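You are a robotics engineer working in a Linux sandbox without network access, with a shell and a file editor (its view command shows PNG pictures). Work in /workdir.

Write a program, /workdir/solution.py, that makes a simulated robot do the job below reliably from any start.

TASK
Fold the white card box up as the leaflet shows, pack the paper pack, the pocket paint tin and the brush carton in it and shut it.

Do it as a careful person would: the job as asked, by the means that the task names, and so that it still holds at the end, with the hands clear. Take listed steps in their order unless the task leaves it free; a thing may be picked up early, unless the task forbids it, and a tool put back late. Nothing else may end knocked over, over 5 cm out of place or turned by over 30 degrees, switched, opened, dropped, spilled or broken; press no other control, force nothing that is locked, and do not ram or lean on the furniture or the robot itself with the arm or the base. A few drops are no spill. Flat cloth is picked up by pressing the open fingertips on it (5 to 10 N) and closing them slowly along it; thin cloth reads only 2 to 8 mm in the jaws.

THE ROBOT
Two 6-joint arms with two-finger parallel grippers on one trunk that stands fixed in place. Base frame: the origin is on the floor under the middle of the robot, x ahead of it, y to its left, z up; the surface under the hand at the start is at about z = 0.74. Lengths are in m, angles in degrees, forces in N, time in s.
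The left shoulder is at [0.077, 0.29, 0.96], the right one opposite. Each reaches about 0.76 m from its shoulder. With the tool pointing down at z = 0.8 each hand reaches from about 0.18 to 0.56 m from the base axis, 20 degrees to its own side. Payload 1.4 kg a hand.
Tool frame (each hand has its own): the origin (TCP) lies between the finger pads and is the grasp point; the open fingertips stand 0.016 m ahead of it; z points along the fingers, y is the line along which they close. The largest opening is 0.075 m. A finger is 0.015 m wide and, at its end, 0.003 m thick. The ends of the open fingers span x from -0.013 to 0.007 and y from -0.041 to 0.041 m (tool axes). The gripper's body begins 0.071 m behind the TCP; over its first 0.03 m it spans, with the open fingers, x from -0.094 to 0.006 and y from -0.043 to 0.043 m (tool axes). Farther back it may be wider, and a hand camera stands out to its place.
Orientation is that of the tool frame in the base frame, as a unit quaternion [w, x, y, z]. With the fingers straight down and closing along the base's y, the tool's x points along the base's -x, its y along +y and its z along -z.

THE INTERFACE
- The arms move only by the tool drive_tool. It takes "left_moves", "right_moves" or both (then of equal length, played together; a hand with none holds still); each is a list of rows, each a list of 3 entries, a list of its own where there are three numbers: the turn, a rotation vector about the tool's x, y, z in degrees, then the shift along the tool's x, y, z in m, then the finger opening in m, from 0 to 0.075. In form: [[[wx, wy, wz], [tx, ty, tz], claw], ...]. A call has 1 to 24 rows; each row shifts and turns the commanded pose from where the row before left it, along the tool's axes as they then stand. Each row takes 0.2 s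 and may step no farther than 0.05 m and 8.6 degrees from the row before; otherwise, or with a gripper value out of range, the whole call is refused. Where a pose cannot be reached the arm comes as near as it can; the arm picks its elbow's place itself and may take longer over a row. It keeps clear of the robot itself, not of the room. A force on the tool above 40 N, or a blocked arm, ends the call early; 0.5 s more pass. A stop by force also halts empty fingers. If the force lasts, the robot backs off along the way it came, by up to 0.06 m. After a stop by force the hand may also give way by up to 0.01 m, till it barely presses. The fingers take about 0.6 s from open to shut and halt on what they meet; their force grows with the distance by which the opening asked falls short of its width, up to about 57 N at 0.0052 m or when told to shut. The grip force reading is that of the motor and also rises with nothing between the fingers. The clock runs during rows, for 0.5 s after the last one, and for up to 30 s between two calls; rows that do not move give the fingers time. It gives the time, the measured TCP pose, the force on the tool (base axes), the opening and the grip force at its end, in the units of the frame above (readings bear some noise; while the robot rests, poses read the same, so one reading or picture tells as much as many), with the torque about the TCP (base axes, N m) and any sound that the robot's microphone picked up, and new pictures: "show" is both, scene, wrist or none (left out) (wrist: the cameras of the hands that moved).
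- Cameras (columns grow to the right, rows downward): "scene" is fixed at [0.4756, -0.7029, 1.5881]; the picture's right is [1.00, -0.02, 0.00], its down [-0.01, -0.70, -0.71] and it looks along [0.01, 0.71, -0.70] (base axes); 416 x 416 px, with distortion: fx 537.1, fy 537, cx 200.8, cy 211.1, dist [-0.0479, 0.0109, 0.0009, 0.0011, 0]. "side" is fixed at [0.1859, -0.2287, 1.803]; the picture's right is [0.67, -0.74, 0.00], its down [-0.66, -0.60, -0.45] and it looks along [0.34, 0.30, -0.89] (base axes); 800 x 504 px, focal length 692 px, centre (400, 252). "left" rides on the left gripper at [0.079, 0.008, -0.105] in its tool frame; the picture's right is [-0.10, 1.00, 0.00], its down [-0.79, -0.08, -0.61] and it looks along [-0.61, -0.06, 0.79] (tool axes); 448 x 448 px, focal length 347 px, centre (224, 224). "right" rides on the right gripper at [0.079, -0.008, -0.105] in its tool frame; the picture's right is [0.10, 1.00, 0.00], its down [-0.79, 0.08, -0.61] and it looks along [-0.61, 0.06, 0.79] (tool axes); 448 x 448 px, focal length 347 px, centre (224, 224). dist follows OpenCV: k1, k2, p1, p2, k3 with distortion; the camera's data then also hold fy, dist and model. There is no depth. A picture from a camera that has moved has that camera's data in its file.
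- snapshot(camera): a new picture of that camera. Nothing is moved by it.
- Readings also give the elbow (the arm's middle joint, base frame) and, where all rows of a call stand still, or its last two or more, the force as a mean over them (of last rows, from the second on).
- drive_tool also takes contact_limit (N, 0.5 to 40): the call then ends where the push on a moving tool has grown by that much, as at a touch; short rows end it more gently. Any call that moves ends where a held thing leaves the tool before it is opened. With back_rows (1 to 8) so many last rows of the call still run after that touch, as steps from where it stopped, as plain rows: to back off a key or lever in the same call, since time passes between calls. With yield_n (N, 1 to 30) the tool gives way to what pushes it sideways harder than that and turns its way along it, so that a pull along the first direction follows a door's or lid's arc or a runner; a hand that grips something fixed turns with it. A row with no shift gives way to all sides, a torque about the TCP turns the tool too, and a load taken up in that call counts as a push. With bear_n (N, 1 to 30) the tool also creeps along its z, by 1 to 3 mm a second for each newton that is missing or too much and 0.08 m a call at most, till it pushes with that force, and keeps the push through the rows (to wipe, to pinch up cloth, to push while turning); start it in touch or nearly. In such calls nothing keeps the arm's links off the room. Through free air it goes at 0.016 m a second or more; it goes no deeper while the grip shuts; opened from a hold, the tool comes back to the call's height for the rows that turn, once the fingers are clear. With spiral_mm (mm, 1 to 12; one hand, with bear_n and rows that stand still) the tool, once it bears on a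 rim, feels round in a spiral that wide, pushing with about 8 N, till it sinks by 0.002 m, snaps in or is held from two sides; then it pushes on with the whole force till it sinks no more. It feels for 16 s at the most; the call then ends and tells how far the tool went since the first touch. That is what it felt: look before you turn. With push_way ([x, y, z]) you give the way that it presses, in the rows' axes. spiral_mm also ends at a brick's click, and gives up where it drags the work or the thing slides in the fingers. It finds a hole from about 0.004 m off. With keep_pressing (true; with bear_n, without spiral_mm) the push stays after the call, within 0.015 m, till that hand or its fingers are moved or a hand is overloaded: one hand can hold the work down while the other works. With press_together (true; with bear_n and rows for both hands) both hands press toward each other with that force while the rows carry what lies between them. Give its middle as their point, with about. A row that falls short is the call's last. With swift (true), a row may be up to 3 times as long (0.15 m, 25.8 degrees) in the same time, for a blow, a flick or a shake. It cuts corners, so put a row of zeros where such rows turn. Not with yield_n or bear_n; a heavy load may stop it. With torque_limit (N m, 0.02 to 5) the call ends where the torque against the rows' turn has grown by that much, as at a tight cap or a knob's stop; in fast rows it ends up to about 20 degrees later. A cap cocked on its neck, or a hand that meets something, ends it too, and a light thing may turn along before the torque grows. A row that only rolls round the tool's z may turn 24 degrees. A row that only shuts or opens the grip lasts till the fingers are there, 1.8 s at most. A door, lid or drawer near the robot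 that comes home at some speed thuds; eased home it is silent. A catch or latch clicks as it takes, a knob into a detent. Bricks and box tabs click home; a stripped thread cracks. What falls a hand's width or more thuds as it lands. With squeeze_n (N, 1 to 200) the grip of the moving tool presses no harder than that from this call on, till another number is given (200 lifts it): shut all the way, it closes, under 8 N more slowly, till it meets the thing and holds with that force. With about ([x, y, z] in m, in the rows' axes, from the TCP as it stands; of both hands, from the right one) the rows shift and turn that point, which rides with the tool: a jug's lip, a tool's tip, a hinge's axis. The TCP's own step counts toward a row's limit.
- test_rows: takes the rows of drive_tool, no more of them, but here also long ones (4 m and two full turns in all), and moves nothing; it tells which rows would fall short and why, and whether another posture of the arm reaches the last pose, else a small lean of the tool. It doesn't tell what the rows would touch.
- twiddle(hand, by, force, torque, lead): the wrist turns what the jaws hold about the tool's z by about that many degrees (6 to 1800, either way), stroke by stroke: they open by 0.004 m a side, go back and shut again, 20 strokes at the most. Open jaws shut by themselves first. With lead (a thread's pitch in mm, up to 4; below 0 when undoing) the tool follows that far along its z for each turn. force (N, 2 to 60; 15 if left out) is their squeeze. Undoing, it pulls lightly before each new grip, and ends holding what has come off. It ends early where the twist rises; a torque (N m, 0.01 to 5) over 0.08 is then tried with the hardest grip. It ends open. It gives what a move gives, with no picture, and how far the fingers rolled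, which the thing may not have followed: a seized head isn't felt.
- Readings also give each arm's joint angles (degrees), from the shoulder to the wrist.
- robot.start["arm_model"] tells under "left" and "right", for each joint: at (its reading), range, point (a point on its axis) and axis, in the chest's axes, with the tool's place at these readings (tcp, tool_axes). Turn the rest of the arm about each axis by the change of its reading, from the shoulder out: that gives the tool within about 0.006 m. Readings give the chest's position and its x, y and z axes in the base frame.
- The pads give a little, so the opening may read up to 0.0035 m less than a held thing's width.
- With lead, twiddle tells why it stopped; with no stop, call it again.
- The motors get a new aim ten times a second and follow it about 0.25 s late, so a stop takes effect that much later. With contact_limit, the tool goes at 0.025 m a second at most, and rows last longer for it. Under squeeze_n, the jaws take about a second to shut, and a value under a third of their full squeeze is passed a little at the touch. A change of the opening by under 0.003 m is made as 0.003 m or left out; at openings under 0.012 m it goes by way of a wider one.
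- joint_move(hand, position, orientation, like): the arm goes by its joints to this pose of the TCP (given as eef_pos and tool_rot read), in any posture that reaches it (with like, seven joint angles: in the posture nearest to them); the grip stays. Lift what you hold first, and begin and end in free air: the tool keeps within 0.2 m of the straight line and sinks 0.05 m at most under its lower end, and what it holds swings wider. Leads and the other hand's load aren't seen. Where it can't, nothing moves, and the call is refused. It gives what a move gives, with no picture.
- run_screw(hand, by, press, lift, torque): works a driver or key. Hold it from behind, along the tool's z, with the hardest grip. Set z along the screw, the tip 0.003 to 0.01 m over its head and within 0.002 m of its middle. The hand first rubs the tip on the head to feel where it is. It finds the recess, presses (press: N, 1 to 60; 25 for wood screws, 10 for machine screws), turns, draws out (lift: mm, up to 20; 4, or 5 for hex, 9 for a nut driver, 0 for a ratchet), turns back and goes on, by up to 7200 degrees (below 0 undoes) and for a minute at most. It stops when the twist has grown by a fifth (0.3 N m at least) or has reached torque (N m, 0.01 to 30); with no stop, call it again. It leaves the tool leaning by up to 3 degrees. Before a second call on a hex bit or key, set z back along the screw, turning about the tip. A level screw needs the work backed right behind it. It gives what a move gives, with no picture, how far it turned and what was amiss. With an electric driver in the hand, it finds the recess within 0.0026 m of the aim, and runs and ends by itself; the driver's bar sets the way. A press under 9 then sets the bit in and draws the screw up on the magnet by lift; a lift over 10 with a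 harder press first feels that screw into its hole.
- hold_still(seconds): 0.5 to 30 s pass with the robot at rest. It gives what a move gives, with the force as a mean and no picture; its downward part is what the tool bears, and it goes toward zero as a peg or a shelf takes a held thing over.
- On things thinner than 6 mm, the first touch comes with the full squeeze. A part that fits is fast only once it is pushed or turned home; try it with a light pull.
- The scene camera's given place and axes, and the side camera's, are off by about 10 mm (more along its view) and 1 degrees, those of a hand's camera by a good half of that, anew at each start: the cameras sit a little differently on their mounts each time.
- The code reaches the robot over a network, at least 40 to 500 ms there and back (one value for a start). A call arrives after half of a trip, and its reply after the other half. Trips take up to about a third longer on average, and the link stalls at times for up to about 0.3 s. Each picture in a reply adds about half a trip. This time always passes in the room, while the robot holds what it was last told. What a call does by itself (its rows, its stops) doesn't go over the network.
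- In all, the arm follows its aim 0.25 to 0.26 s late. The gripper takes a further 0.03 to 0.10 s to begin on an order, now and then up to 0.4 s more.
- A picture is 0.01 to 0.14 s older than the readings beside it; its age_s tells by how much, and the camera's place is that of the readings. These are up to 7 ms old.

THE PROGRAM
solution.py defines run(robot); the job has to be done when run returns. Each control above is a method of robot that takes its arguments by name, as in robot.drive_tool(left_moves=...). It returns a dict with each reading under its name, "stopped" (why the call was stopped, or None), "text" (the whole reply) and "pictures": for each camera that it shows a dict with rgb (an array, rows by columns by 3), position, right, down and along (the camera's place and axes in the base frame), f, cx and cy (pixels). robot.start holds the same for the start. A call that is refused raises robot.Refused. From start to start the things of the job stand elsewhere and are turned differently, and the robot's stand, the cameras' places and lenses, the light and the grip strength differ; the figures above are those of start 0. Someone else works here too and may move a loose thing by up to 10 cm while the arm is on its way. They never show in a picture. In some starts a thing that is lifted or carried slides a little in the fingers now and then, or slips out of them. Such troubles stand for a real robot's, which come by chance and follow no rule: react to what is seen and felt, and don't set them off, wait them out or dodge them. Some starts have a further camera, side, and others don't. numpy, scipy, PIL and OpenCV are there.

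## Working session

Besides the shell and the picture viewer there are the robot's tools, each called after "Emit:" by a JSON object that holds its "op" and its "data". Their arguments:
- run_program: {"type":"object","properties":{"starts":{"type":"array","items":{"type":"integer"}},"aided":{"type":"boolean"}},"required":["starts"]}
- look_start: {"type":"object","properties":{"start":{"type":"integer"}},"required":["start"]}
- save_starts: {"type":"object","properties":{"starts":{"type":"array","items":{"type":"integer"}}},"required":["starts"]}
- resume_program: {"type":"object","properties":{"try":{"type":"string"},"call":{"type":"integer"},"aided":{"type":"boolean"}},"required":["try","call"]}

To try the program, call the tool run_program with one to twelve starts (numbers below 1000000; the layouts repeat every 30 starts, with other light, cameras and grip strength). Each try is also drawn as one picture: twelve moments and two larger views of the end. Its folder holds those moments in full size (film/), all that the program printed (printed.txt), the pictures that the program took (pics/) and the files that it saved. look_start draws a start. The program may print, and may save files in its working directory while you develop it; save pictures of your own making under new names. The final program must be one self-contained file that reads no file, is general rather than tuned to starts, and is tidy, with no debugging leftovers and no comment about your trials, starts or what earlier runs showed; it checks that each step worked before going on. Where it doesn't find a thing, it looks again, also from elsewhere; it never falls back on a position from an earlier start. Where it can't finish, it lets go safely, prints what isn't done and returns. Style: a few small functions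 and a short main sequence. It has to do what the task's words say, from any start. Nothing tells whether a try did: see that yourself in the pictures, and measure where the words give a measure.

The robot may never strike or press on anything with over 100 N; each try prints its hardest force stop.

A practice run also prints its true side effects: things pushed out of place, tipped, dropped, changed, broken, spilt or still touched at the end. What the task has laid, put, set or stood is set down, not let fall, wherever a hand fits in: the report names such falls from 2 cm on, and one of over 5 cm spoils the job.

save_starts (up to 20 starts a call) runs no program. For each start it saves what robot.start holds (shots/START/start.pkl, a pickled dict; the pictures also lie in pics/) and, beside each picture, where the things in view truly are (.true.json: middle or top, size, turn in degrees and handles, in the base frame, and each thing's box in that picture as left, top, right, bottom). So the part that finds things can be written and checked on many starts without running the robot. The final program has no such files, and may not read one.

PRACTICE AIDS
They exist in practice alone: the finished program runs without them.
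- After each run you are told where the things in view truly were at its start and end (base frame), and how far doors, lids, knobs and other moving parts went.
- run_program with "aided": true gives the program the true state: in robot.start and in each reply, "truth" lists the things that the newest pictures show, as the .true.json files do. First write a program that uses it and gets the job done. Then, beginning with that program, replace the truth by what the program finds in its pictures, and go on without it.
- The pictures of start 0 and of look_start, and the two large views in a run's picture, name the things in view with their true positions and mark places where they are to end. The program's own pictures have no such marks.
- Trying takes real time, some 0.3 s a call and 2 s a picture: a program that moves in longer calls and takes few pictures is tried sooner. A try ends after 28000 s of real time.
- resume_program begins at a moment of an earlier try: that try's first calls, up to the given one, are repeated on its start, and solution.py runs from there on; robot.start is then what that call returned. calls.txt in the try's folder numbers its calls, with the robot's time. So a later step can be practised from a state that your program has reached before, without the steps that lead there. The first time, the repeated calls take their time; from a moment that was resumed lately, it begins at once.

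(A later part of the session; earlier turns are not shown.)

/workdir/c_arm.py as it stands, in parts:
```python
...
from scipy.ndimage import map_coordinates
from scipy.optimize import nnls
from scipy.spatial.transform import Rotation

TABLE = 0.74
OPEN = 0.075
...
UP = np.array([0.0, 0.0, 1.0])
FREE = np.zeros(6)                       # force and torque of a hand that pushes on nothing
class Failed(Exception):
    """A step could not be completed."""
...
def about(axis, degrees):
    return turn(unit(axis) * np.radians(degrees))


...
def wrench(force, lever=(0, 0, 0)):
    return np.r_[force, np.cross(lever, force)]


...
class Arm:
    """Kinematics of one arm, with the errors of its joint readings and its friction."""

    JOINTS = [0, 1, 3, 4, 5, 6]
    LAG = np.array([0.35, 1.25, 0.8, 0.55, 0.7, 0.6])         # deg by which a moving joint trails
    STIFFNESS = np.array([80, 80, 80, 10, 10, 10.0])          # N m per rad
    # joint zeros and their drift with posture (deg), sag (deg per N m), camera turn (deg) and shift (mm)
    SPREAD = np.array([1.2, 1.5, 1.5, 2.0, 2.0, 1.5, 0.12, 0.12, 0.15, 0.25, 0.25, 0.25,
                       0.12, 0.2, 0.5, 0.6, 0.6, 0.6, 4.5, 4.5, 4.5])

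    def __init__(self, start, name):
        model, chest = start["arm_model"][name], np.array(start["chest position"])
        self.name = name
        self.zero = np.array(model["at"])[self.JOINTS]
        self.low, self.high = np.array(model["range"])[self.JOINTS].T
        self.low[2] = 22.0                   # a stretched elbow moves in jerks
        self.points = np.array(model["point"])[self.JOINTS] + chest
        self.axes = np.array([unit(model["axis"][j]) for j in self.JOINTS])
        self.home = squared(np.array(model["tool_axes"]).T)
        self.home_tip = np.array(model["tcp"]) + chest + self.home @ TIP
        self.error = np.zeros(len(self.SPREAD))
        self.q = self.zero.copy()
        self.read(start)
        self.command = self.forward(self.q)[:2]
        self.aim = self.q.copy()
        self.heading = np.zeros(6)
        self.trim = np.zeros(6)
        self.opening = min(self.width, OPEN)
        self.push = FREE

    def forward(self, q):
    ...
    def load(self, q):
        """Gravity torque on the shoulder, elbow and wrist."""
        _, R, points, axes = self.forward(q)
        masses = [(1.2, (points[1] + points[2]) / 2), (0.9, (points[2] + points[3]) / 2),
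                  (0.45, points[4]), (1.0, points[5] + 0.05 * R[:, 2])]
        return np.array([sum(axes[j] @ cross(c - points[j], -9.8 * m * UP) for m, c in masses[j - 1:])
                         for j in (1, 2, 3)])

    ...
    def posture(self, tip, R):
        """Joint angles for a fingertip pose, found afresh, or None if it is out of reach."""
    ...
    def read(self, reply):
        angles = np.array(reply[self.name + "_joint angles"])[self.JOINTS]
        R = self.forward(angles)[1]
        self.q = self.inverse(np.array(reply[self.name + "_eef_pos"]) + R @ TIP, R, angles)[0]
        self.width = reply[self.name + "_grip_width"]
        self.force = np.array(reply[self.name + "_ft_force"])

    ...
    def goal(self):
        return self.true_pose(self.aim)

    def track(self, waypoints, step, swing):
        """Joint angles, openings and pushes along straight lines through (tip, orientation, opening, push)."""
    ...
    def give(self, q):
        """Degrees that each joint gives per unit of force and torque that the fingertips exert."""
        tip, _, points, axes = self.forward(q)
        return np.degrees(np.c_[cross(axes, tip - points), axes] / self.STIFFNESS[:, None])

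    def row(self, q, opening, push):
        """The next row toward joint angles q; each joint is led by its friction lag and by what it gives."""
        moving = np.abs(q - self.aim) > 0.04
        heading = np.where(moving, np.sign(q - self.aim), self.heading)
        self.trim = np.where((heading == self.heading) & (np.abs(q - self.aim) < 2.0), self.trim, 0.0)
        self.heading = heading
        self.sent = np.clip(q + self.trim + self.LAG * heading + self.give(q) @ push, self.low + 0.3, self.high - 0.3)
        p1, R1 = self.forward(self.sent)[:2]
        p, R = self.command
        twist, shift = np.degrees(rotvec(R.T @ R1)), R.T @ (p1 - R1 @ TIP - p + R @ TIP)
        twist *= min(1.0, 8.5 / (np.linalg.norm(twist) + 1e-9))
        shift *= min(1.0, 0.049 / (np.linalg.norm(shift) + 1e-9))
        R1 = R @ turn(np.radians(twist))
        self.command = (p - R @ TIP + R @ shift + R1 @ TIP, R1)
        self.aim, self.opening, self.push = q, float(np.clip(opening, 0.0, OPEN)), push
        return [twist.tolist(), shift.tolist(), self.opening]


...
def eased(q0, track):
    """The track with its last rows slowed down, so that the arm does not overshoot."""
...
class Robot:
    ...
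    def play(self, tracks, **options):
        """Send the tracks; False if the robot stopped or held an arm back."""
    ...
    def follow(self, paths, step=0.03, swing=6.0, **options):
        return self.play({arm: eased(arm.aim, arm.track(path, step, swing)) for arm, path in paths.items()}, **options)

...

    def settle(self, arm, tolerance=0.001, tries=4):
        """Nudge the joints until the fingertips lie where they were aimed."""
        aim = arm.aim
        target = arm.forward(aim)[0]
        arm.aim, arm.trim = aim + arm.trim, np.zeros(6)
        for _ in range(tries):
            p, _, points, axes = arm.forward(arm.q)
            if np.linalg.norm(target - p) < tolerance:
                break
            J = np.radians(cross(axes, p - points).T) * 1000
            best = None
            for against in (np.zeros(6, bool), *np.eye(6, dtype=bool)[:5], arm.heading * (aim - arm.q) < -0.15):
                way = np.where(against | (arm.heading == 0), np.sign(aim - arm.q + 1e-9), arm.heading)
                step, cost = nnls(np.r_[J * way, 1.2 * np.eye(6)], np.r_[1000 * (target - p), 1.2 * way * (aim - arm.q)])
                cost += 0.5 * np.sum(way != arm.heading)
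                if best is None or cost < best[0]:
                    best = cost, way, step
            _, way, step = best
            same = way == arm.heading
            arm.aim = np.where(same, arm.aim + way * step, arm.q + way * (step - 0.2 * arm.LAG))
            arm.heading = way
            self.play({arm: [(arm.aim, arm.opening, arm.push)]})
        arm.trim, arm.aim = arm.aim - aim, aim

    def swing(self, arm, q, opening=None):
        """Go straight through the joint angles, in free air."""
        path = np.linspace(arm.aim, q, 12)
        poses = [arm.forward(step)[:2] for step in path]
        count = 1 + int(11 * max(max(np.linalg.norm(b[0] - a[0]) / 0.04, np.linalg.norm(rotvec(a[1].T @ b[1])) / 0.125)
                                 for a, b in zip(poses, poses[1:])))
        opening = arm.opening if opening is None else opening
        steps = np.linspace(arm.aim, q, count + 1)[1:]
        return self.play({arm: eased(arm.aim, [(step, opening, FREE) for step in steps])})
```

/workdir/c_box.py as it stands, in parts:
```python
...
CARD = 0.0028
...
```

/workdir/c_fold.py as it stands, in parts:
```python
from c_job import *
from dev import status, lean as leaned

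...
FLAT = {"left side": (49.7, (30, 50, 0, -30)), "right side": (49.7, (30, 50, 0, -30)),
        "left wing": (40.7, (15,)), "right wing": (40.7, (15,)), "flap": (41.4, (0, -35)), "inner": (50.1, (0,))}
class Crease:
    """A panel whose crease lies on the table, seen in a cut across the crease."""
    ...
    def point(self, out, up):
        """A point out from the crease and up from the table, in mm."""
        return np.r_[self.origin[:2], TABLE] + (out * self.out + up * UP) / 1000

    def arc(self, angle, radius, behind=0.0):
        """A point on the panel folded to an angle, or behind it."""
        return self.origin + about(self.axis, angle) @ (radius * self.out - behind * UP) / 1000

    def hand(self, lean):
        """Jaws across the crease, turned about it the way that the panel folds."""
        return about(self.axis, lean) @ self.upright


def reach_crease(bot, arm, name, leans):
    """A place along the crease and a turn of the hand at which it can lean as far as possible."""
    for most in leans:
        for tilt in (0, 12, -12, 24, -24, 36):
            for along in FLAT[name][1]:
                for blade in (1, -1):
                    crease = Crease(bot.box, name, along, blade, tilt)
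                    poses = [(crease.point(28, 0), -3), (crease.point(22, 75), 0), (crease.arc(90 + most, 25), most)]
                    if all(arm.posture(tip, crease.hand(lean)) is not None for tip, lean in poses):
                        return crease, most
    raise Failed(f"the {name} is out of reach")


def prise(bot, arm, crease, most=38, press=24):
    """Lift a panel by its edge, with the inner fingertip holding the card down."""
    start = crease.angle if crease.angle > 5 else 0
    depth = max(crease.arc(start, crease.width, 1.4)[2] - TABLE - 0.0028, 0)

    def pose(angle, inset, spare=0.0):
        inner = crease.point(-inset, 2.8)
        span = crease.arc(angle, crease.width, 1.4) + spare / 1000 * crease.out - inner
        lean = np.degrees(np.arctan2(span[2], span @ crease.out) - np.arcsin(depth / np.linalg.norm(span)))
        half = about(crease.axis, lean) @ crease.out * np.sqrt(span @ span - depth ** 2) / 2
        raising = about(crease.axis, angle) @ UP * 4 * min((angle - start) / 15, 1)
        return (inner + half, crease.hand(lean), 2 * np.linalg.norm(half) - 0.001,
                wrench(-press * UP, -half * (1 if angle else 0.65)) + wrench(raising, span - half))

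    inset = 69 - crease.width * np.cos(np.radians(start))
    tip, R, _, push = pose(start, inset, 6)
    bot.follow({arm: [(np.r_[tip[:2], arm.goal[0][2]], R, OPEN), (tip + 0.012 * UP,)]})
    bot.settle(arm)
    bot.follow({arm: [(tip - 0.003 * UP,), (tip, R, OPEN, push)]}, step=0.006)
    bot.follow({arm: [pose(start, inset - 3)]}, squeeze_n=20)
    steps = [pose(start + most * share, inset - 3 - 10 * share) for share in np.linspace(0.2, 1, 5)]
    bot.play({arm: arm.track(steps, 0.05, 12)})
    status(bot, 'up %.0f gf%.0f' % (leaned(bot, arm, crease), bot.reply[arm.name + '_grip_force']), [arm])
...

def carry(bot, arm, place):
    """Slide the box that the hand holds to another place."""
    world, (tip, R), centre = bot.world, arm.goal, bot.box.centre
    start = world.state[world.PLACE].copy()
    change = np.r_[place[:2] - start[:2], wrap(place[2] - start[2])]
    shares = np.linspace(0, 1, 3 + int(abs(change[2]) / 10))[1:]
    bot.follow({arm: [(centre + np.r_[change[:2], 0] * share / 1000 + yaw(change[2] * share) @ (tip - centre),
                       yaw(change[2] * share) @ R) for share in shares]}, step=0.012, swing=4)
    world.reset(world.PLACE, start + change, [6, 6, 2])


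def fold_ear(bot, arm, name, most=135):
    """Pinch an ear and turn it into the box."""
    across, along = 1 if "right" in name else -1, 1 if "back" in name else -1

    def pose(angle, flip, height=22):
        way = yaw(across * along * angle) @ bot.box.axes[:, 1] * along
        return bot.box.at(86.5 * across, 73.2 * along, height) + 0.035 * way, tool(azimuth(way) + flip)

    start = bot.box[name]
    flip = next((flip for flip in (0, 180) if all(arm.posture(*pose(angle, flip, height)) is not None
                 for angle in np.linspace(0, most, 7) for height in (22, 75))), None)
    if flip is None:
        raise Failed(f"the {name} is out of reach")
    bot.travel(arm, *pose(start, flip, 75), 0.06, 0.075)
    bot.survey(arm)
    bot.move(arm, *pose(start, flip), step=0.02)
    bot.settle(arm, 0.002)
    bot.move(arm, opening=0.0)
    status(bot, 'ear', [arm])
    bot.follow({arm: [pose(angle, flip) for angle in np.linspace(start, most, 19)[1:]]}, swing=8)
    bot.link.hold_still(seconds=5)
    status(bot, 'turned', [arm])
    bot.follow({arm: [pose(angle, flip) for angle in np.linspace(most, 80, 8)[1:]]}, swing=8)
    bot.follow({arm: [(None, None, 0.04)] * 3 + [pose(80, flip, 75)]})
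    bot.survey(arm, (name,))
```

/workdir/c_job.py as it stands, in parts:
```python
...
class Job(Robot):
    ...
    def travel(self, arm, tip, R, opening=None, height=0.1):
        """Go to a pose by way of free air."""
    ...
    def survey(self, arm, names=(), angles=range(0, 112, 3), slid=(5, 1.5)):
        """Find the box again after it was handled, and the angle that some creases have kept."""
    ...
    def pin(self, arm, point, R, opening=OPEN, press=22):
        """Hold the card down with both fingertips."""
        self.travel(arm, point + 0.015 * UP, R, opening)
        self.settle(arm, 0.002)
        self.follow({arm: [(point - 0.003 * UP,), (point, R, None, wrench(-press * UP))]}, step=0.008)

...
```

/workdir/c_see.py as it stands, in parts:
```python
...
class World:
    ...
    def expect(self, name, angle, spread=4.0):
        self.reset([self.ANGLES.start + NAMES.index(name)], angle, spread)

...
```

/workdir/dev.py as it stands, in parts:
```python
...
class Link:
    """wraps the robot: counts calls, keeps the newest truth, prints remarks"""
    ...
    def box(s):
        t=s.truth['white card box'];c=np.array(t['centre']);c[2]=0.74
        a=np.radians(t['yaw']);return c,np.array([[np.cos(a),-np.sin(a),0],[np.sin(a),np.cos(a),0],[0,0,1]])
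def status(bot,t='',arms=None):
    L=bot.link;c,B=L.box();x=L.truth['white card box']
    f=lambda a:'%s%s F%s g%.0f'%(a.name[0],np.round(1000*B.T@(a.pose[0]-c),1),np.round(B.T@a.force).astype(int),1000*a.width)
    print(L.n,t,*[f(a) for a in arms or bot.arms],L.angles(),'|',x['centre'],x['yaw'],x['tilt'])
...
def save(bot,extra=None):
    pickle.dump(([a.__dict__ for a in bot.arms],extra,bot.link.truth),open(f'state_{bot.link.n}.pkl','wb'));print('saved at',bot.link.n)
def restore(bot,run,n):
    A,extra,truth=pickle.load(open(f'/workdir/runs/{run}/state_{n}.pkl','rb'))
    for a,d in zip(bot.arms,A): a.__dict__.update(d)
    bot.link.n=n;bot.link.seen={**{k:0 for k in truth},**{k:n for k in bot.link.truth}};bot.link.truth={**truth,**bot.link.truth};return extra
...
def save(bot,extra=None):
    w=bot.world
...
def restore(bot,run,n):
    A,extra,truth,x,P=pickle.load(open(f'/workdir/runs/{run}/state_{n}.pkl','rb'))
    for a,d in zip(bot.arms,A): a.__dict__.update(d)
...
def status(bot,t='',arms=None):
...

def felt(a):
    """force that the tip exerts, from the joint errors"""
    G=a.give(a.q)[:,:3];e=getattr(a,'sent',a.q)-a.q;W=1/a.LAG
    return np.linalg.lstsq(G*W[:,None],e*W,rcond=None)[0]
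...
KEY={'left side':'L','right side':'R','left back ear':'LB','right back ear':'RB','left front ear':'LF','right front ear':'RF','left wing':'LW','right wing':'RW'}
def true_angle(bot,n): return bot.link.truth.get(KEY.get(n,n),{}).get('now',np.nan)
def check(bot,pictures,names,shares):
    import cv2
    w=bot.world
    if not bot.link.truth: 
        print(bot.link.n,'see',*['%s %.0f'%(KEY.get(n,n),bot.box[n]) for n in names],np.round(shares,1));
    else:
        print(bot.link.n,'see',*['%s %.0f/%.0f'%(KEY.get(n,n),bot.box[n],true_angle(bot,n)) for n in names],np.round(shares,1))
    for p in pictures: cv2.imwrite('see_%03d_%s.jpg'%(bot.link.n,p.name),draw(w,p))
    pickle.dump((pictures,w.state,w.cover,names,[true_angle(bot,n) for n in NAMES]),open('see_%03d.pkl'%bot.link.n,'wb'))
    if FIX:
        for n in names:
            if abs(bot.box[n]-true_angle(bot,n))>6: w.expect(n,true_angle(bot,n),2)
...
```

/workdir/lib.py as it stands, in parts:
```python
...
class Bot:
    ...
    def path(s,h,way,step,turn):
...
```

```bash
cd /workdir; python3 - <<'E'
import re
s=open('c_arm.py').read()
a=s.index("    def settle(self");b=s.index("    def swing(self")
s=s[:a]+s[b:]
s=s.replace("""    LAG = np.array([0.35, 1.25, 0.8, 0.55, 0.7, 0.6])         # deg by which a moving joint trails
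""","""    LAG = np.array([0.33, 0.45, 0.8, 0.55, 0.65, 0.58])       # deg by which a moving joint trails
    DRAG = 0.085                                              # more of that at the shoulder, per N m
""")
s=s.replace("        self.trim = np.zeros(6)\n","")
a=s.index("        moving = np.abs(q - self.aim)");b=s.index("        p1, R1 = self.forward(self.sent)")
s=s[:a]+"""        self.heading = np.where(np.abs(q - self.aim) > 0.04, np.sign(q - self.aim), self.heading)
        lag = self.LAG + [0, self.DRAG * abs(self.load(q)[0]), 0, 0, 0, 0]
        self.sent = np.clip(q + lag * self.heading + self.give(q) @ push, self.low + 0.3, self.high - 0.3)
"""+s[b:]
s=s.replace("""        return self.play({arm: eased(arm.aim, [(step, opening, FREE) for step in steps])})""","""        if not self.play({arm: eased(arm.aim, [(step, opening, FREE) for step in steps])}):
            return False
        miss = np.clip(arm.pose[0] - arm.goal[0], -0.004, 0.004)
        arm.command = arm.command[0] + 0.25 * miss, arm.command[1]
        return True""")
s=s.replace("from scipy.optimize import nnls\n","")
s=s.replace("""        self.force = np.array(reply[self.name + "_ft_force"])""","""        self.grip = reply[self.name + "_grip_force"]""")
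open('c_arm.py','w').write(s)
s=open('c_job.py').read()
s=s.replace("        self.settle(arm, 0.002)\n","")
open('c_job.py','w').write(s)
s=open('c_fold.py').read()
a=s.index("    def hand(self, lean)");b=s.index("def carry(")
s=s[:a]+'''    def hand(self, lean):
        """Jaws across the crease, turned about it the way that the panel folds."""
        return about(self.axis, lean) @ self.upright

    def straddle(self, inner, outer, depth=0.0):
        """Tip, turn and opening that put the inner fingertip on one point, and the outer pad on another."""
        span = outer - inner
        lean = np.degrees(np.arctan2(span[2], span @ self.out) - np.arcsin(depth / np.linalg.norm(span)))
        opening = np.sqrt(span @ span - depth ** 2)
        return inner + about(self.axis, lean) @ self.out * opening / 2, self.hand(lean), opening


def reach_crease(bot, arm, name):
    """A place along the crease and a turn of the hand at which it can do all its work there."""
    for tilt in (0, 12, -12, 24, -24, 36):
        for along in FLAT[name][1]:
            for blade in (1, -1):
                crease = Crease(bot.box, name, along, blade, tilt)
                poses = [(28, 0, -3), (15, 75, 0), (-10, 75, 0), (10, 15, 18), (5, 20, 35), (-15, 25, 35), (-35, 5, 10)]
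                if all(arm.posture(crease.point(out, up), crease.hand(lean)) is not None for out, up, lean in poses):
                    return crease
    raise Failed(f"the {name} is out of reach")


def bear_down(bot, arm, tip, R, push):
    """Lower the open jaws onto the card and press."""
    bot.follow({arm: [(np.r_[tip[:2], arm.goal[0][2]], R, OPEN), (tip + 0.012 * UP,)]}, step=0.02)
    bot.follow({arm: [(tip - 0.002 * UP,), (tip, R, OPEN, push)]}, step=0.006)


def lift_off(bot, arm, crease):
    tip = arm.goal[0]
    bot.follow({arm: [(None, None, None, arm.push / 2), (None, None, OPEN, FREE), (tip + 0.01 * UP,), (tip + 0.015 * UP,),
                      (crease.point(12, 75), crease.hand(0))]}, squeeze_n=200)


def prise(bot, arm, crease, most=40, press=20):
    """Lift a panel by its edge, with the inner fingertip holding the card down."""
    start = crease.angle if crease.angle > 5 else 0
    edge = crease.arc(start, crease.width, 1.4)
    depth = max(edge[2] - TABLE - CARD, 0)
    edge[2] = TABLE + CARD + depth
    inner = edge - depth * UP - (OPEN - 0.009) * crease.out
    tip, R, _ = crease.straddle(inner, edge + 0.009 * crease.out, depth)
    bear_down(bot, arm, tip, R, wrench(-press * UP, 0.65 * (inner - tip)))
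    status(bot, 'down', [arm])
    tip, R, span = crease.straddle(inner, edge, depth)
    bot.follow({arm: [(tip, R, span - 0.015)] * 3}, squeeze_n=10)
    status(bot, 'closed gf%.0f' % arm.grip, [arm])
    if arm.width > span - 0.011:
        inner = edge - depth * UP - arm.width * crease.out
        steps = []
        for angle in start + most * np.linspace(0.2, 1, 5):
            edge = crease.arc(angle, crease.width, 1.4)
            tip, R, span = crease.straddle(inner, edge, depth)
            raising = about(crease.axis, angle) @ UP * 4 * min((angle - start) / 15, 1)
            steps.append((tip, R, span - 0.012, wrench(-press * UP, inner - tip) + wrench(raising, edge - tip)))
        bot.play({arm: arm.track(steps, 0.05, 12)})
        status(bot, 'up %.0f gf%.0f' % (leaned(bot, arm, crease), arm.grip), [arm])
    lift_off(bot, arm, crease)


def pinch(bot, arm, crease):
    """Close the jaws on a raised panel while they lift it; gives how far from the crease they hold it, or None."""
    R = crease.hand(0)
    depth = min(crease.arc(crease.angle, crease.width, 1.4)[2] - TABLE - 0.004, 0.03)

    def pose(angle, gap=None):
        slant = np.radians(angle)
        gap = depth / np.tan(slant) + CARD / np.sin(slant) if gap is None else gap
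        return crease.arc(angle, crease.width, 1.4) - depth * UP - crease.out * gap / 2, R, max(gap - 0.003, 0)

    tip = pose(crease.angle, OPEN - 0.026)[0]
    bot.follow({arm: [(np.r_[tip[:2], arm.goal[0][2]], R, OPEN), (tip,)]}, step=0.015)
    angles = np.degrees(np.arctan2(1, np.linspace(1 / np.tan(np.radians(crease.angle)), 0, 9)))
    bot.follow({arm: [pose(angle) for angle in angles]}, step=0.012)
    bot.follow({arm: [(None, None, 0.0)] * 2})
    status(bot, 'pinched %.0f gf%.0f' % (1000 * depth, arm.grip), [arm])
    return crease.width - 1000 * depth if arm.width > 0.001 else None


def bend(bot, arm, crease, radius, start, end):
    """Turn a pinched panel about its crease."""
    angles = np.linspace(start, end, int(abs(end - start) / 6) + 2)[1:]
    push = np.r_[-2 * UP, 0.3 * crease.axis] if end > 90 else FREE
    bot.follow({arm: [(crease.arc(angle, radius), crease.hand(angle - 90), 0.0, push) for angle in angles]}, swing=8)


def crush(bot, arm, crease, most, hold=6, press=22, radius=21):
    """Push a standing panel over with the outer fingertip, while the inner one holds the card down."""
    edge = crease.arc(min(crease.angle, 88), crease.width, 1.4)
    inset = min(OPEN * 1000 - 8 - 1000 * (edge - crease.origin) @ crease.out, crease.width + 5)
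    inner = crease.point(-inset, 2.8)
    tip, R, _ = crease.straddle(inner, inner + OPEN * crease.out)
    bear_down(bot, arm, tip, R, wrench(-press * UP, inner - tip))
    steps = []
    for angle in np.linspace(crease.angle, most, 12)[1:]:
        share = min((angle - crease.angle) / (110 - crease.angle), 1)
        if share < 1:
            edge = crease.arc(angle, crease.width, 1.4)
            tip, R, span = crease.straddle(inner, edge, edge[2] - TABLE - CARD - share * 0.014)
        else:
            tip, R, span = crease.straddle(inner, crease.arc(angle, radius, 1.4))
        steps.append((tip, R, span - 0.001, wrench(-press * UP, inner - tip) * [1, 1, 1, *[1 - 0.6 * share] * 3]))
    bot.play({arm: arm.track(steps, 0.05, 12)})
    bot.link.hold_still(seconds=hold)
    status(bot, 'crushed %.0f %.0f gf%.0f' % (inset, leaned(bot, arm, crease), arm.grip), [arm])
    bot.play({arm: arm.track([(*step[:3], step[3] * share) for step, share in zip(steps[::-2], (1, 1, 0.8, 0.6, 0.4))], 0.05, 12)})
    lift_off(bot, arm, crease)


def let_go(bot, arm):
    tip = arm.goal[0]
    bot.follow({arm: [(tip, None, 0.03, FREE)] * 2 + [(tip, None, OPEN), (np.r_[tip[:2], TABLE + 0.08],)]})


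def find_crease(bot, arm, name):
    """Hover over a panel and measure it."""
    crease = reach_crease(bot, arm, name)
    bot.travel(arm, crease.point(12, 75), crease.hand(0), OPEN, 0.075)
    bot.survey(arm, crease.creases, np.arange(0, 124, 3) / len(crease.creases))
    return Crease(bot.box, name, *crease.hold)


def take_panel(bot, arm, name):
    """Raise a panel until the jaws hold it upright; gives its crease and the radius held."""
    for _ in range(8):
        crease = find_crease(bot, arm, name)
        if crease.angle < 23:
            prise(bot, arm, crease, 55 if name == "inner" else 40)
        elif radius := pinch(bot, arm, crease):
            for part in crease.creases:
                bot.world.expect(part, 90 / len(crease.creases))
            return crease, radius
        else:
            let_go(bot, arm)
    raise Failed(f"the {name} does not come up")


'''+s[b:]
s=s.replace("    bot.settle(arm, 0.002)\n","")
open('c_fold.py','w').write(s)
s=open('dev.py').read()
s=s.replace("W=1/a.LAG","W=1/np.array([0.35,1.25,0.8,0.55,0.7,0.6])")
open('dev.py','w').write(s)
E
cat > solution.py <<'E'
import sys; sys.path.insert(0,'/workdir')
from c_fold import *
from dev import *
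def run(robot):
    bot=Job(Link(robot));L,R=bot.arms;w=bot.world
    restore(bot,'016_start18',18)
    for a in bot.arms: a.__dict__.pop('trim',0)
    take_panel(bot,L,'left side');carry(bot,L,np.array([380,200,0.]));let_go(bot,L)
    crush(bot,L,find_crease(bot,L,'left side'),145)
    find_crease(bot,L,'left side')
    c,r=take_panel(bot,L,'right side')
    bend(bot,L,c,r,90,120)
    for k in range(2): bot.link.hold_still(seconds=30)
    status(bot,'held',[L])
    bend(bot,L,c,r,120,90);let_go(bot,L)
    c=find_crease(bot,L,'right side')
    bot.link.hold_still(seconds=30)
    c=find_crease(bot,L,'right side')
    crush(bot,L,c,145)
    find_crease(bot,L,'right side')
    save(bot)
E
```

```text
(no output)
```

Emit:
{"op": "resume_program", "data": {"try": "016_start18", "call": 18, "aided": true}}

```text
start 18: the program crashed; ended at 135 s after 64 calls; force stops 0; side effects: none; picture: runs/032_start18/film.png
truly, at the start (base frame, m): white card box middle [0.425, 0.082, 0.741], turned 0.0 degrees; paper pack middle [0.293, -0.107, 0.748], turned 147.0 degrees; white card box inside top [0.425, 0.083, 0.743], turned 0.0 degrees; pocket paint tin middle [0.311, -0.221, 0.749], turned -162.0 degrees; brush carton middle [0.585, -0.137, 0.748], turned -134.0 degrees; white card box left side middle [0.313, 0.081, 0.741], turned to 0.0 degrees (shut 90.0, open 0.0); white card box left back ear middle [0.313, 0.182, 0.741], turned to 0.0 degrees (shut 90.0, open 0.0); white card box left front ear middle [0.313, -0.021, 0.741], turned to -0.0 degrees (shut 90.0, open 0.0); white card box back wall middle [0.424, 0.183, 0.741], turned to -0.0 degrees (shut 90.0, open 0.0); white card box front wall middle [0.425, -0.02, 0.741], turned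 to -0.0 degrees (shut 90.0, open 0.0); white card box wall top middle [0.425, -0.049, 0.741], turned to -0.0 degrees (shut 90.0, open 0.0); white card box left lid wing middle [0.323, 0.283, 0.741], turned to 0.0 degrees (shut 90.0, open 0.0); white card box inner wall middle [0.425, -0.077, 0.741], turned to -0.0 degrees (shut 90.0, open 0.0); white card box lid middle [0.424, 0.28, 0.741], turned to 0.0 degrees (shut 90.0, open 0.0); white card box right side middle [0.536, 0.082, 0.741], turned to 0.0 degrees (shut 90.0, open 0.0); white card box right back ear middle [0.536, 0.183, 0.741], turned to 0.0 degrees (shut 90.0, open 0.0)
truly, at the end (base frame, m): white card box middle [0.403, 0.077, 0.742], turned 1.0 degrees; paper pack middle [0.288, -0.111, 0.748], turned 141.0 degrees; white card box inside top [0.403, 0.079, 0.743], turned 1.0 degrees; pocket paint tin middle [0.311, -0.221, 0.749], turned -162.0 degrees; brush carton middle [0.585, -0.137, 0.748], turned -134.0 degrees; white card box left side middle [0.292, 0.076, 0.742], turned to 0.0 degrees (shut 90.0, open 0.0); white card box left back ear middle [0.291, 0.177, 0.742], turned to 0.1 degrees (shut 90.0, open 0.0); white card box back wall middle [0.402, 0.179, 0.741], turned to -0.0 degrees (shut 90.0, open 0.0); white card box left front ear middle [0.293, -0.026, 0.742], turned to 0.0 degrees (shut 90.0, open 0.0); white card box front wall middle [0.405, -0.025, 0.742], turned to 0.1 degrees (shut 90.0, open 0.0); white card box left lid wing middle [0.3, 0.278, 0.742], turned to 0.0 degrees (shut 90.0, open 0.0); white card box wall top middle [0.405, -0.053, 0.742], turned to 0.0 degrees (shut 90.0, open 0.0); white card box lid middle [0.401, 0.275, 0.741], turned to 0.0 degrees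 (shut 90.0, open 0.0); white card box inner wall middle [0.405, -0.081, 0.742], turned to 0.0 degrees (shut 90.0, open 0.0); white card box right side middle [0.515, 0.078, 0.742], turned to 0.0 degrees (shut 90.0, open 0.0); white card box right back ear middle [0.514, 0.18, 0.742], turned to 0.0 degrees (shut 90.0, open 0.0)
truly, parts that move: white card box left side turns from 90 (shut) to 0 (open) degrees: 0 at the start, 0 to 0 on the way, 0 at the end; white card box left back ear turns from 90 (shut) to 0 (open) degrees: 0 at the start, 0 to 0.1 on the way, 0.1 at the end; white card box left front ear turns from 90 (shut) to 0 (open) degrees: -0 at the start, -0 to -0 on the way, 0 at the end; white card box back wall turns from 90 (shut) to 0 (open) degrees: -0 at the start, -0 to -0 on the way, -0 at the end; white card box front wall turns from 90 (shut) to 0 (open) degrees: -0 at the start, -0 to 0.1 on the way, 0.1 at the end; white card box wall top turns from 90 (shut) to 0 (open) degrees: -0 at the start, -0 to -0 on the way, 0 at the end; white card box left lid wing turns from 90 (shut) to 0 (open) degrees: 0 at the start, 0 to 0 on the way, 0 at the end; white card box inner wall turns from 90 (shut) to 0 (open) degrees: -0 at the start, -0 to -0 on the way, 0 at the end
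21 see L 0/0 [1. 1. 1. 1.]
23 down l(-113,29,2)F(-2,0,-21)g75  | 10 -0 -0 t0
24 closed gf0 l(-106,30,1)F(-2,1,-24)g59  | 8 -1 -0 t0
25 up 29 gf0 l(-94,30,12)F(-0,-1,-14)g46  | 7 -1 -0 t0
29 see L 0/0 [1. 1. 1. 1.]
31 down l(-112,31,2)F(-2,0,-18)g75  | 11 -0 -0 t0
32 closed gf1 l(-106,32,1)F(-1,1,-23)g60  | 9 -1 -0 t0
33 up 29 gf0 l(-94,31,11)F(-0,-1,-14)g46  | 8 -1 -0 t0
37 see L 0/0 [1. 1. 1. 1.]
39 down l(-113,30,2)F(-3,-0,-19)g74  | 11 -1 -0 t0
40 closed gf0 l(-106,31,1)F(-2,0,-23)g58  | 9 -2 -0 t0
41 up 30 gf0 l(-94,31,11)F(-0,-1,-14)g43  | 8 -2 -0 t0
45 see L 0/0 [1. 1. 1. 1.]
47 down l(-112,31,2)F(-2,0,-18)g75  | 11 -1 -0 t0
48 closed gf5 l(-105,32,1)F(-1,1,-23)g60  | 9 -1 -0 t0
49 up 29 gf0 l(-94,32,11)F(-0,-1,-14)g46  | 8 -1 -0 t0
53 see L 0/0 [1. 1. 1. 1.]
55 down l(-112,30,2)F(-2,0,-18)g75  | 10 -0 -0 t0
56 closed gf2 l(-105,32,1)F(-1,1,-22)g60  | 9 -1 -0 t0
57 up 29 gf0 l(-94,31,11)F(-0,-1,-14)g46  | 8 -1 -0 t0
61 see L 0/0 [1. 1. 1. 1.]
63 down l(-112,30,2)F(-2,0,-18)g75  | 11 -1 -0 t0
64 closed gf0 l(-106,31,1)F(-1,1,-23)g60  | 10 -1 -0 t0
65 up 29 gf0 l(-94,31,11)F(0,-1,-13)g44  | 9 -1 -0 t0
69 see L 0/0 [1. 1. 1. 1.]
71 down l(-112,31,2)F(-2,0,-18)g75  | 11 -1 -0 t0
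72 closed gf1 l(-106,32,1)F(-1,1,-22)g60  | 9 -1 -0 t0
73 up 29 gf0 l(-94,32,11)F(0,-1,-12)g46  | 8 -1 -0 t0
77 see L 0/0 [1. 1. 1. 1.]
79 down l(-113,31,2)F(-2,0,-18)g75  | 11 -0 -1 t0
80 closed gf2 l(-106,32,1)F(-1,1,-22)g59  | 9 -1 0 t0
81 up 29 gf0 l(-93,32,11)F(-0,-1,-14)g44  | 8 -1 0 t0
Traceback (most recent call last):
  File "solution.py", line 8, in run
    take_panel(bot,L,'left side');carry(bot,L,np.array([380,200,0.]));let_go(bot,L)
    ~~~~~~~~~~^^^^^^^^^^^^^^^^^^^
  File "/workdir/c_fold.py", line 169, in take_panel
    raise Failed(f"the {name} does not come up")
c_arm.Failed: the left side does not come up
```

```bash
cd /workdir; python3 - <<'E'
s=open('c_fold.py').read()
s=s.replace("""    depth = max(edge[2] - TABLE - CARD, 0)
    edge[2] = TABLE + CARD + depth
    inner = edge - depth * UP - (OPEN - 0.009) * crease.out
""","""    depth = edge[2] - TABLE
    inner = edge + (CARD - depth) * UP - (OPEN - 0.009) * crease.out
""")
s=s.replace("inner = edge - depth * UP - arm.width * crease.out","inner = edge + (CARD - depth) * UP - arm.width * crease.out")
s=s.replace("    status(bot, 'down', [arm])\n","")
s=s.replace("""    status(bot, 'closed gf%.0f' % arm.grip, [arm])
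    if arm.width > span - 0.011:""","""    print('  closed %.0f/%.0f gf%.0f' % (1000 * arm.width, 1000 * span, arm.grip))
    if arm.width > span - 0.011:""")
s=s.replace("for _ in range(8):\n        crease = find","for _ in range(5):\n        crease = find")
open('c_fold.py','w').write(s)
E
```

```text
(no output)
```

Emit:
{"op": "resume_program", "data": {"try": "016_start18", "call": 18, "aided": true}}

```text
start 18: the program crashed; ended at 191 s after 94 calls; force stops 0; side effects: none; picture: runs/033_start18/film.png
truly, at the start (base frame, m): white card box middle [0.425, 0.082, 0.741], turned 0.0 degrees; paper pack middle [0.293, -0.107, 0.748], turned 147.0 degrees; white card box inside top [0.425, 0.083, 0.743], turned 0.0 degrees; pocket paint tin middle [0.311, -0.221, 0.749], turned -162.0 degrees; brush carton middle [0.585, -0.137, 0.748], turned -134.0 degrees; white card box left side middle [0.313, 0.081, 0.741], turned to 0.0 degrees (shut 90.0, open 0.0); white card box left back ear middle [0.313, 0.182, 0.741], turned to 0.0 degrees (shut 90.0, open 0.0); white card box left front ear middle [0.313, -0.021, 0.741], turned to -0.0 degrees (shut 90.0, open 0.0); white card box back wall middle [0.424, 0.183, 0.741], turned to -0.0 degrees (shut 90.0, open 0.0); white card box front wall middle [0.425, -0.02, 0.741], turned to -0.0 degrees (shut 90.0, open 0.0); white card box wall top middle [0.425, -0.049, 0.741], turned to -0.0 degrees (shut 90.0, open 0.0); white card box left lid wing middle [0.323, 0.283, 0.741], turned to 0.0 degrees (shut 90.0, open 0.0); white card box inner wall middle [0.425, -0.077, 0.741], turned to -0.0 degrees (shut 90.0, open 0.0); white card box lid middle [0.424, 0.28, 0.741], turned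 to 0.0 degrees (shut 90.0, open 0.0); white card box right side middle [0.536, 0.082, 0.741], turned to 0.0 degrees (shut 90.0, open 0.0); white card box right back ear middle [0.536, 0.183, 0.741], turned to 0.0 degrees (shut 90.0, open 0.0)
truly, at the end (base frame, m): white card box middle [0.374, 0.2, 0.742], turned -3.0 degrees; paper pack middle [0.293, -0.107, 0.748], turned 147.0 degrees; white card box inside top [0.374, 0.202, 0.743], turned -3.0 degrees; pocket paint tin middle [0.311, -0.221, 0.749], turned -162.0 degrees; brush carton middle [0.585, -0.137, 0.748], turned -134.0 degrees; white card box right side middle [0.485, 0.194, 0.747], turned to 11.7 degrees (shut 90.0, open 0.0); white card box right back ear middle [0.49, 0.295, 0.747], turned to 0.0 degrees (shut 90.0, open 0.0); white card box right front ear middle [0.478, 0.091, 0.747], turned to 0.1 degrees (shut 90.0, open 0.0); white card box back wall middle [0.38, 0.302, 0.742], turned to 0.0 degrees (shut 90.0, open 0.0); white card box right lid wing middle [0.486, 0.395, 0.742], turned to 1.0 degrees (shut 90.0, open 0.0); white card box front wall middle [0.368, 0.099, 0.742], turned to 0.3 degrees (shut 90.0, open 0.0); white card box wall top middle [0.366, 0.07, 0.742], turned to -0.0 degrees (shut 90.0, open 0.0); white card box left side middle [0.28, 0.206, 0.766], turned to 73.3 degrees (shut 90.0, open 0.0); white card box lid middle [0.385, 0.398, 0.742], turned to -0.1 degrees (shut 90.0, open 0.0); white card box left back ear middle [0.286, 0.307, 0.765], turned to -0.7 degrees (shut 90.0, open 0.0); white card box inner wall middle [0.364, 0.042, 0.742], turned to -0.0 degrees (shut 90.0, open 0.0)
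truly, parts that move: white card box left side turns from 90 (shut) to 0 (open) degrees: 0 at the start, 0 to 129.6 on the way, 73.3 at the end; white card box left back ear turns from 90 (shut) to 0 (open) degrees: 0 at the start, -0.7 to 0 on the way, -0.7 at the end; white card box left front ear turns from 90 (shut) to 0 (open) degrees: -0 at the start, -0.7 to -0 on the way, -0.7 at the end; white card box back wall turns from 90 (shut) to 0 (open) degrees: -0 at the start, -0 to 0.3 on the way, 0 at the end; white card box front wall turns from 90 (shut) to 0 (open) degrees: -0 at the start, -0 to 0.3 on the way, 0.3 at the end; white card box wall top turns from 90 (shut) to 0 (open) degrees: -0 at the start, -0 to -0 on the way, -0 at the end; white card box left lid wing turns from 90 (shut) to 0 (open) degrees: 0 at the start, 0 to 0.1 on the way, 0.1 at the end; white card box inner wall turns from 90 (shut) to 0 (open) degrees: -0 at the start, -0 to -0 on the way, -0 at the end
21 see L 0/0 [1. 1. 1. 1.]
  closed 63/66 gf6
25 up 28 gf0 l(-95,30,12)F(-0,-0,-15)g47  | 9 -1 -0 t0
29 see L 1/0 [1. 1. 1. 1.]
  closed 64/66 gf16
33 up 29 gf0 l(-98,31,13)F(0,-0,-15)g50 L=6 | 8 -2 -0 t0
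37 see L 6/6 [1. 1. 1. 1.]
  closed 64/66 gf8
41 up 28 gf4 l(-100,33,14)F(1,-1,-13)g58 L=40 | 9 -1 -0 t0
45 see L 14/15 [1. 1. 1. 1.]
  closed 64/66 gf12
49 up 28 gf3 l(-98,33,13)F(1,-1,-16)g54 L=52 | 12 -1 -0 t0
53 see L 24/23 [1. 1. 1. 1.]
56 pinched 16 gf8 l(-83,30,37)F(-0,1,-2)g5 L=78 R=1 | 21 -2 0 t1
62 see L 45/44 [0.9 1.  1.  1. ]
66 crushed 31 41 gf0 l(-71,33,5)F(3,0,-17)g18 L=130 LB=-1 LF=-1 R=1 | 10 0 -0 t0
71 see L 73/74 [0.7 1.  1.  1. ]
75 see R 0/1 [1. 1. 1. 1.]
  closed 68/66 gf10
79 up 25 gf0 l(85,25,11)F(-1,1,-12)g54 L=74 LB=-1 LF=-1? R=6 RW=1 | 12 -1 -1 t0
83 see R 5/6 [1. 1. 1. 1.]
  closed 67/66 gf8
87 up 23 gf0 l(81,25,10)F(-0,1,-10)g52 L=74 LB=-1 LF=-1? R=6 RW=1 | 4 0 -1 t0
91 see R 2/6 [1.  1.  0.9 1. ]
  closed 67/66 gf9
95 up 24 gf0 l(82,24,11)F(0,1,-11)g52 L=74 LB=-1 LF=-1? R=8 RW=1 | 5 -0 -1 t0
99 see R 6/8 [1. 1. 1. 1.]
  closed 67/66 gf7
103 up 23 gf0 l(83,26,10)F(-1,0,-9)g52 L=74 LB=-1 LF=-1? R=8 RW=1 | 4 -0 -1 t0
107 see R 6/8 [1. 1. 1. 1.]
  closed 65/66 gf11
111 up 24 gf6 l(84,25,11)F(-2,0,-8)g55 L=73 LB=-1 LF=-1? R=36 RW=1 | 4 -1 -1 t0
Traceback (most recent call last):
  File "solution.py", line 11, in run
    c,r=take_panel(bot,L,'right side')
        ~~~~~~~~~~^^^^^^^^^^^^^^^^^^^^
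  File "/workdir/c_fold.py", line 167, in take_panel
    raise Failed(f"the {name} does not come up")
c_arm.Failed: the right side does not come up
```

```bash
cd /workdir; python3 - <<'E'
s=open('c_fold.py').read()
a=s.index("def bear_down(");b=s.index("def pinch(")
s=s[:a]+'''def bear_down(bot, arm, tip, R, push):
    """Lower the open jaws onto the card and press."""
    bot.follow({arm: [(np.r_[tip[:2], arm.goal[0][2]], R, OPEN), (tip + 0.012 * UP,)]}, step=0.02)
    bot.follow({arm: [(tip - 0.001 * UP,), (tip - 0.002 * UP, R, OPEN, push)]}, step=0.006)


def lift_off(bot, arm, crease):
    tip = arm.goal[0]
    bot.retreat(arm, [(None, None, None, arm.push / 2), (None, None, OPEN, FREE), (tip + 0.01 * UP,), (tip + 0.015 * UP,),
                      (crease.point(12, 75), crease.hand(0))])


def prise(bot, arm, crease, most=42, press=24):
    """Lift a panel by its edge, with the inner fingertip holding the card down."""
    start = crease.angle if crease.angle > 4 else 0
    edge = crease.arc(start, crease.width, 1.4)
    depth = edge[2] - TABLE
    inner = edge + (CARD - depth) * UP - (OPEN - 0.008) * crease.out
    tip, R, _ = crease.straddle(inner, edge + 0.008 * crease.out, depth)
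    bear_down(bot, arm, tip, R, wrench(-press * UP, 0.65 * (inner - tip)))
    tip, R, span = crease.straddle(inner, edge, depth)
    bot.follow({arm: [(tip - 0.002 * UP, R, span - 0.012)] * 4}, squeeze_n=15)
    t = '%.0f/%.0f gf%.0f' % (1000 * arm.width, 1000 * span, arm.grip)
    if arm.width > span - 0.009:
        inner = edge + (CARD - depth) * UP - arm.width * crease.out
        slide = np.clip((crease.origin - inner) @ crease.out - 0.008, 0.004, 0.01)
        steps = []
        for share in np.linspace(0.2, 1, 5):
            angle = start + most * share
            edge, heel = crease.arc(angle, crease.width, 1.4), inner + slide * share * crease.out
            tip, R, span = crease.straddle(heel, edge, depth)
            raising = about(crease.axis, angle) @ UP * 4 * min((angle - start) / 15, 1)
            steps.append((tip - 0.002 * UP, R, span - 0.0015,
                          wrench(-press * UP - 2 * crease.out, heel - tip) + wrench(raising, edge - tip)))
        bot.play({arm: arm.track(steps, 0.05, 14)}, squeeze_n=200)
        print('  prise', t, 'lean %.0f g%.0f/%.0f gf%.0f' % (leaned(bot, arm, crease), 1000 * arm.width, 1000 * arm.opening, arm.grip),
              np.round(felt(arm)), [true_angle(bot, n) for n in crease.creases])
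    lift_off(bot, arm, crease)


'''+s[b:]
s=s.replace("from dev import status, lean as leaned","from dev import status, felt, true_angle, lean as leaned")
open('c_fold.py','w').write(s)
s=open('c_arm.py').read()
s=s.replace("    def swing(self",'''    def retreat(self, arm, path):
        """Follow a path out of contact, going on with its last pose if the robot stops."""
        for _ in range(4):
            if self.follow({arm: path}, squeeze_n=200):
                return
            path = [(arm.goal[0] + 0.015 * UP, None, path[1][2]), (*path[-1], None, None)[:2] + (path[1][2],)]
        raise Failed(f"the {arm.name} hand does not come free")

    def swing(self''')
open('c_arm.py','w').write(s)
s=open('dev.py').read()
s=s.replace("""    if not bot.link.truth: 
        print(bot.link.n,'see',*['%s %.0f'%(KEY.get(n,n),bot.box[n]) for n in names],np.round(shares,1));
    else:
        print(bot.link.n,'see',*['%s %.0f/%.0f'%(KEY.get(n,n),bot.box[n],true_angle(bot,n)) for n in names],np.round(shares,1))""",
"""    print(bot.link.n,'see',*['%s %.0f/%.0f'%(KEY.get(n,n),bot.box[n],true_angle(bot,n)) for n in names],'at %.0f %.0f %.0f'%tuple(w.state[w.PLACE]),np.round(shares,1) if min(shares)<0.6 else '')""")
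open('dev.py','w').write(s)
E
cat > solution.py <<'E'
import sys; sys.path.insert(0,'/workdir')
from c_fold import *
from dev import *
def run(robot):
    bot=Job(Link(robot));L,R=bot.arms;w=bot.world
    restore(bot,'016_start18',18)
    take_panel(bot,L,'left side');carry(bot,L,np.array([390,200,0.]));let_go(bot,L)
    for n in ('right side','right wing','flap','left wing','inner'):
        for k in range(2): prise(bot,L,find_crease(bot,L,n),55 if n=='inner' else 42)
    c,r=take_panel(bot,L,'right side')
    bend(bot,L,c,r,90,120)
    for k in range(2): bot.link.hold_still(seconds=30)
    status(bot,'held',[L])
    bend(bot,L,c,r,120,90);let_go(bot,L)
    c=find_crease(bot,L,'right side')
    bot.link.hold_still(seconds=30)
    c=find_crease(bot,L,'right side')
    crush(bot,L,c,150)
    find_crease(bot,L,'right side')
    save(bot)
E
```

```text
(no output)
```

Emit:
{"op": "resume_program", "data": {"try": "016_start18", "call": 18, "aided": true}}

```text
start 18: the program crashed; ended at 281 s after 152 calls; force stops 0; side effects: none; picture: runs/034_start18/film.png
truly, at the start (base frame, m): white card box middle [0.425, 0.082, 0.741], turned 0.0 degrees; paper pack middle [0.293, -0.107, 0.748], turned 147.0 degrees; white card box inside top [0.425, 0.083, 0.743], turned 0.0 degrees; pocket paint tin middle [0.311, -0.221, 0.749], turned -162.0 degrees; brush carton middle [0.585, -0.137, 0.748], turned -134.0 degrees; white card box left side middle [0.313, 0.081, 0.741], turned to 0.0 degrees (shut 90.0, open 0.0); white card box left back ear middle [0.313, 0.182, 0.741], turned to 0.0 degrees (shut 90.0, open 0.0); white card box left front ear middle [0.313, -0.021, 0.741], turned to -0.0 degrees (shut 90.0, open 0.0); white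 card box back wall middle [0.424, 0.183, 0.741], turned to -0.0 degrees (shut 90.0, open 0.0); white card box front wall middle [0.425, -0.02, 0.741], turned to -0.0 degrees (shut 90.0, open 0.0); white card box wall top middle [0.425, -0.049, 0.741], turned to -0.0 degrees (shut 90.0, open 0.0); white card box left lid wing middle [0.323, 0.283, 0.741], turned to 0.0 degrees (shut 90.0, open 0.0); white card box inner wall middle [0.425, -0.077, 0.741], turned to -0.0 degrees (shut 90.0, open 0.0); white card box lid middle [0.424, 0.28, 0.741], turned to 0.0 degrees (shut 90.0, open 0.0); white card box right side middle [0.536, 0.082, 0.741], turned to 0.0 degrees (shut 90.0, open 0.0); white card box right back ear middle [0.536, 0.183, 0.741], turned to 0.0 degrees (shut 90.0, open 0.0)
truly, at the end (base frame, m): white card box middle [0.378, 0.206, 0.742], turned -3.0 degrees; paper pack middle [0.293, -0.107, 0.748], turned 147.0 degrees; white card box inside top [0.378, 0.208, 0.743], turned -3.0 degrees; pocket paint tin middle [0.311, -0.221, 0.749], turned -162.0 degrees; brush carton middle [0.585, -0.137, 0.748], turned -134.0 degrees; white card box right side middle [0.489, 0.201, 0.742], turned to 0.0 degrees (shut 90.0, open 0.0); white card box right back ear middle [0.494, 0.302, 0.742], turned to 0.1 degrees (shut 90.0, open 0.0); white card box back wall middle [0.382, 0.308, 0.742], turned to 0.0 degrees (shut 90.0, open 0.0); white card box right front ear middle [0.484, 0.099, 0.742], turned to 0.0 degrees (shut 90.0, open 0.0); white card box front wall middle [0.373, 0.105, 0.742], turned to 0.0 degrees (shut 90.0, open 0.0); white card box right lid wing middle [0.488, 0.403, 0.742], turned to 0.1 degrees (shut 90.0, open 0.0); white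 card box wall top middle [0.372, 0.076, 0.742], turned to 7.7 degrees (shut 90.0, open 0.0); white card box lid middle [0.387, 0.404, 0.742], turned to -0.0 degrees (shut 90.0, open 0.0); white card box left side middle [0.274, 0.211, 0.76], turned to 46.2 degrees (shut 90.0, open 0.0); white card box inner wall middle [0.37, 0.049, 0.748], turned to 5.9 degrees (shut 90.0, open 0.0); white card box left back ear middle [0.279, 0.312, 0.76], turned to -0.0 degrees (shut 90.0, open 0.0)
truly, parts that move: white card box left side turns from 90 (shut) to 0 (open) degrees: 0 at the start, 0 to 85.9 on the way, 46.2 at the end; white card box left back ear turns from 90 (shut) to 0 (open) degrees: 0 at the start, 0 to 0 on the way, -0 at the end; white card box left front ear turns from 90 (shut) to 0 (open) degrees: -0 at the start, -0 to 0.1 on the way, 0 at the end; white card box back wall turns from 90 (shut) to 0 (open) degrees: -0 at the start, -0.1 to 0.2 on the way, 0 at the end; white card box front wall turns from 90 (shut) to 0 (open) degrees: -0 at the start, -0.1 to 0.1 on the way, 0 at the end; white card box wall top turns from 90 (shut) to 0 (open) degrees: -0 at the start, -0 to 26.5 on the way, 7.7 at the end; white card box left lid wing turns from 90 (shut) to 0 (open) degrees: 0 at the start, 0 to 4 on the way, 4 at the end; white card box inner wall turns from 90 (shut) to 0 (open) degrees: -0 at the start, -0.2 to 23.7 on the way, 5.9 at the end
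21 see L 0/0 at 415 82 0 
  prise 64/67 gf13 lean 31 g52/54 gf0 [  2.  -0. -20.] [0.1]
29 see L 1/0 at 419 82 1 
  prise 66/67 gf16 lean 31 g55/54 gf2 [  2.  -1. -20.] [40.1]
37 see L 10/15 at 420 82 1 
  prise 64/67 gf16 lean 30 g52/52 gf0 [  3.  -1. -18.] [55.7]
45 see L 25/25 at 419 81 1 
48 pinched 17 gf9 l(-82,29,36)F(-0,1,-2)g3 L=85 R=1 | 17 -3 -1 t1
53 see R 0/1 at 408 201 0 
  prise 67/67 gf15 lean 29 g55/54 gf0 [ -1.   1. -15.] [0.0]
61 see R -0/0 at 402 202 -0 
  prise 67/67 gf14 lean 29 g54/54 gf0 [ -0.   1. -16.] [0.0]
69 see RW 0/0 at 393 202 -1 
  prise 65/67 gf16 lean 25 g52/50 gf0 [  3.   2. -26.] [0.1]
77 see RW 5/0 at 392 202 -0 
  prise 68/67 gf15 lean 24 g51/52 gf0 [  2.   2. -27.] [0.1]
85 see flap 4/0 at 389 201 0 
  prise 65/67 gf14 lean 27 g49/50 gf0 [  1.  -3. -16.] [0.1]
93 see flap 1/0 at 388 200 0 
  prise 66/67 gf12 lean 26 g50/51 gf0 [  1.  -4. -12.] [0.1]
101 see LW -0/0 at 388 197 0 
  prise 65/67 gf14 lean 27 g49/50 gf0 [  1.   0. -22.] [0.1]
109 see LW -0/0 at 388 197 -0 
  prise 63/67 gf11 lean 28 g47/49 gf0 [  2.   1. -20.] [4.0]
117 see top 1/-0 inner 2/0 at 389 197 -1 
  prise 69/67 gf14 lean 42 g51/53 gf0 [  2.   4. -16.] [0.6, -0.2]
125 see top 1/1 inner 1/-0 at 389 203 -1 
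  prise 68/67 gf10 lean 43 g52/53 gf0 [  2.   5. -15.] [26.5, 23.7]
133 see R -1/0 at 389 208 -1 
  prise 70/67 gf15 lean 27 g57/56 gf0 [ -3.   1. -14.] [0.0]
141 see R -1/0 at 384 208 -1 
  prise 68/67 gf11 lean 28 g56/54 gf0 [ -1.   1. -15.] [0.0]
149 see R -1/0 at 379 208 -1 
  prise 67/67 gf16 lean 28 g55/54 gf0 [ -1.   1. -16.] [0.0]
157 see R -1/0 at 374 208 -1 
  prise 68/67 gf15 lean 27 g55/54 gf0 [ -1.   1. -16.] [0.0]
165 see R -0/0 at 365 208 -2 
  prise 68/67 gf10 lean 27 g56/54 gf0 [ -2.   1. -14.] [0.0]
Traceback (most recent call last):
  File "solution.py", line 10, in run
    c,r=take_panel(bot,L,'right side')
        ~~~~~~~~~~^^^^^^^^^^^^^^^^^^^^
  File "/workdir/c_fold.py", line 171, in take_panel
    raise Failed(f"the {name} does not come up")
c_arm.Failed: the right side does not come up
```

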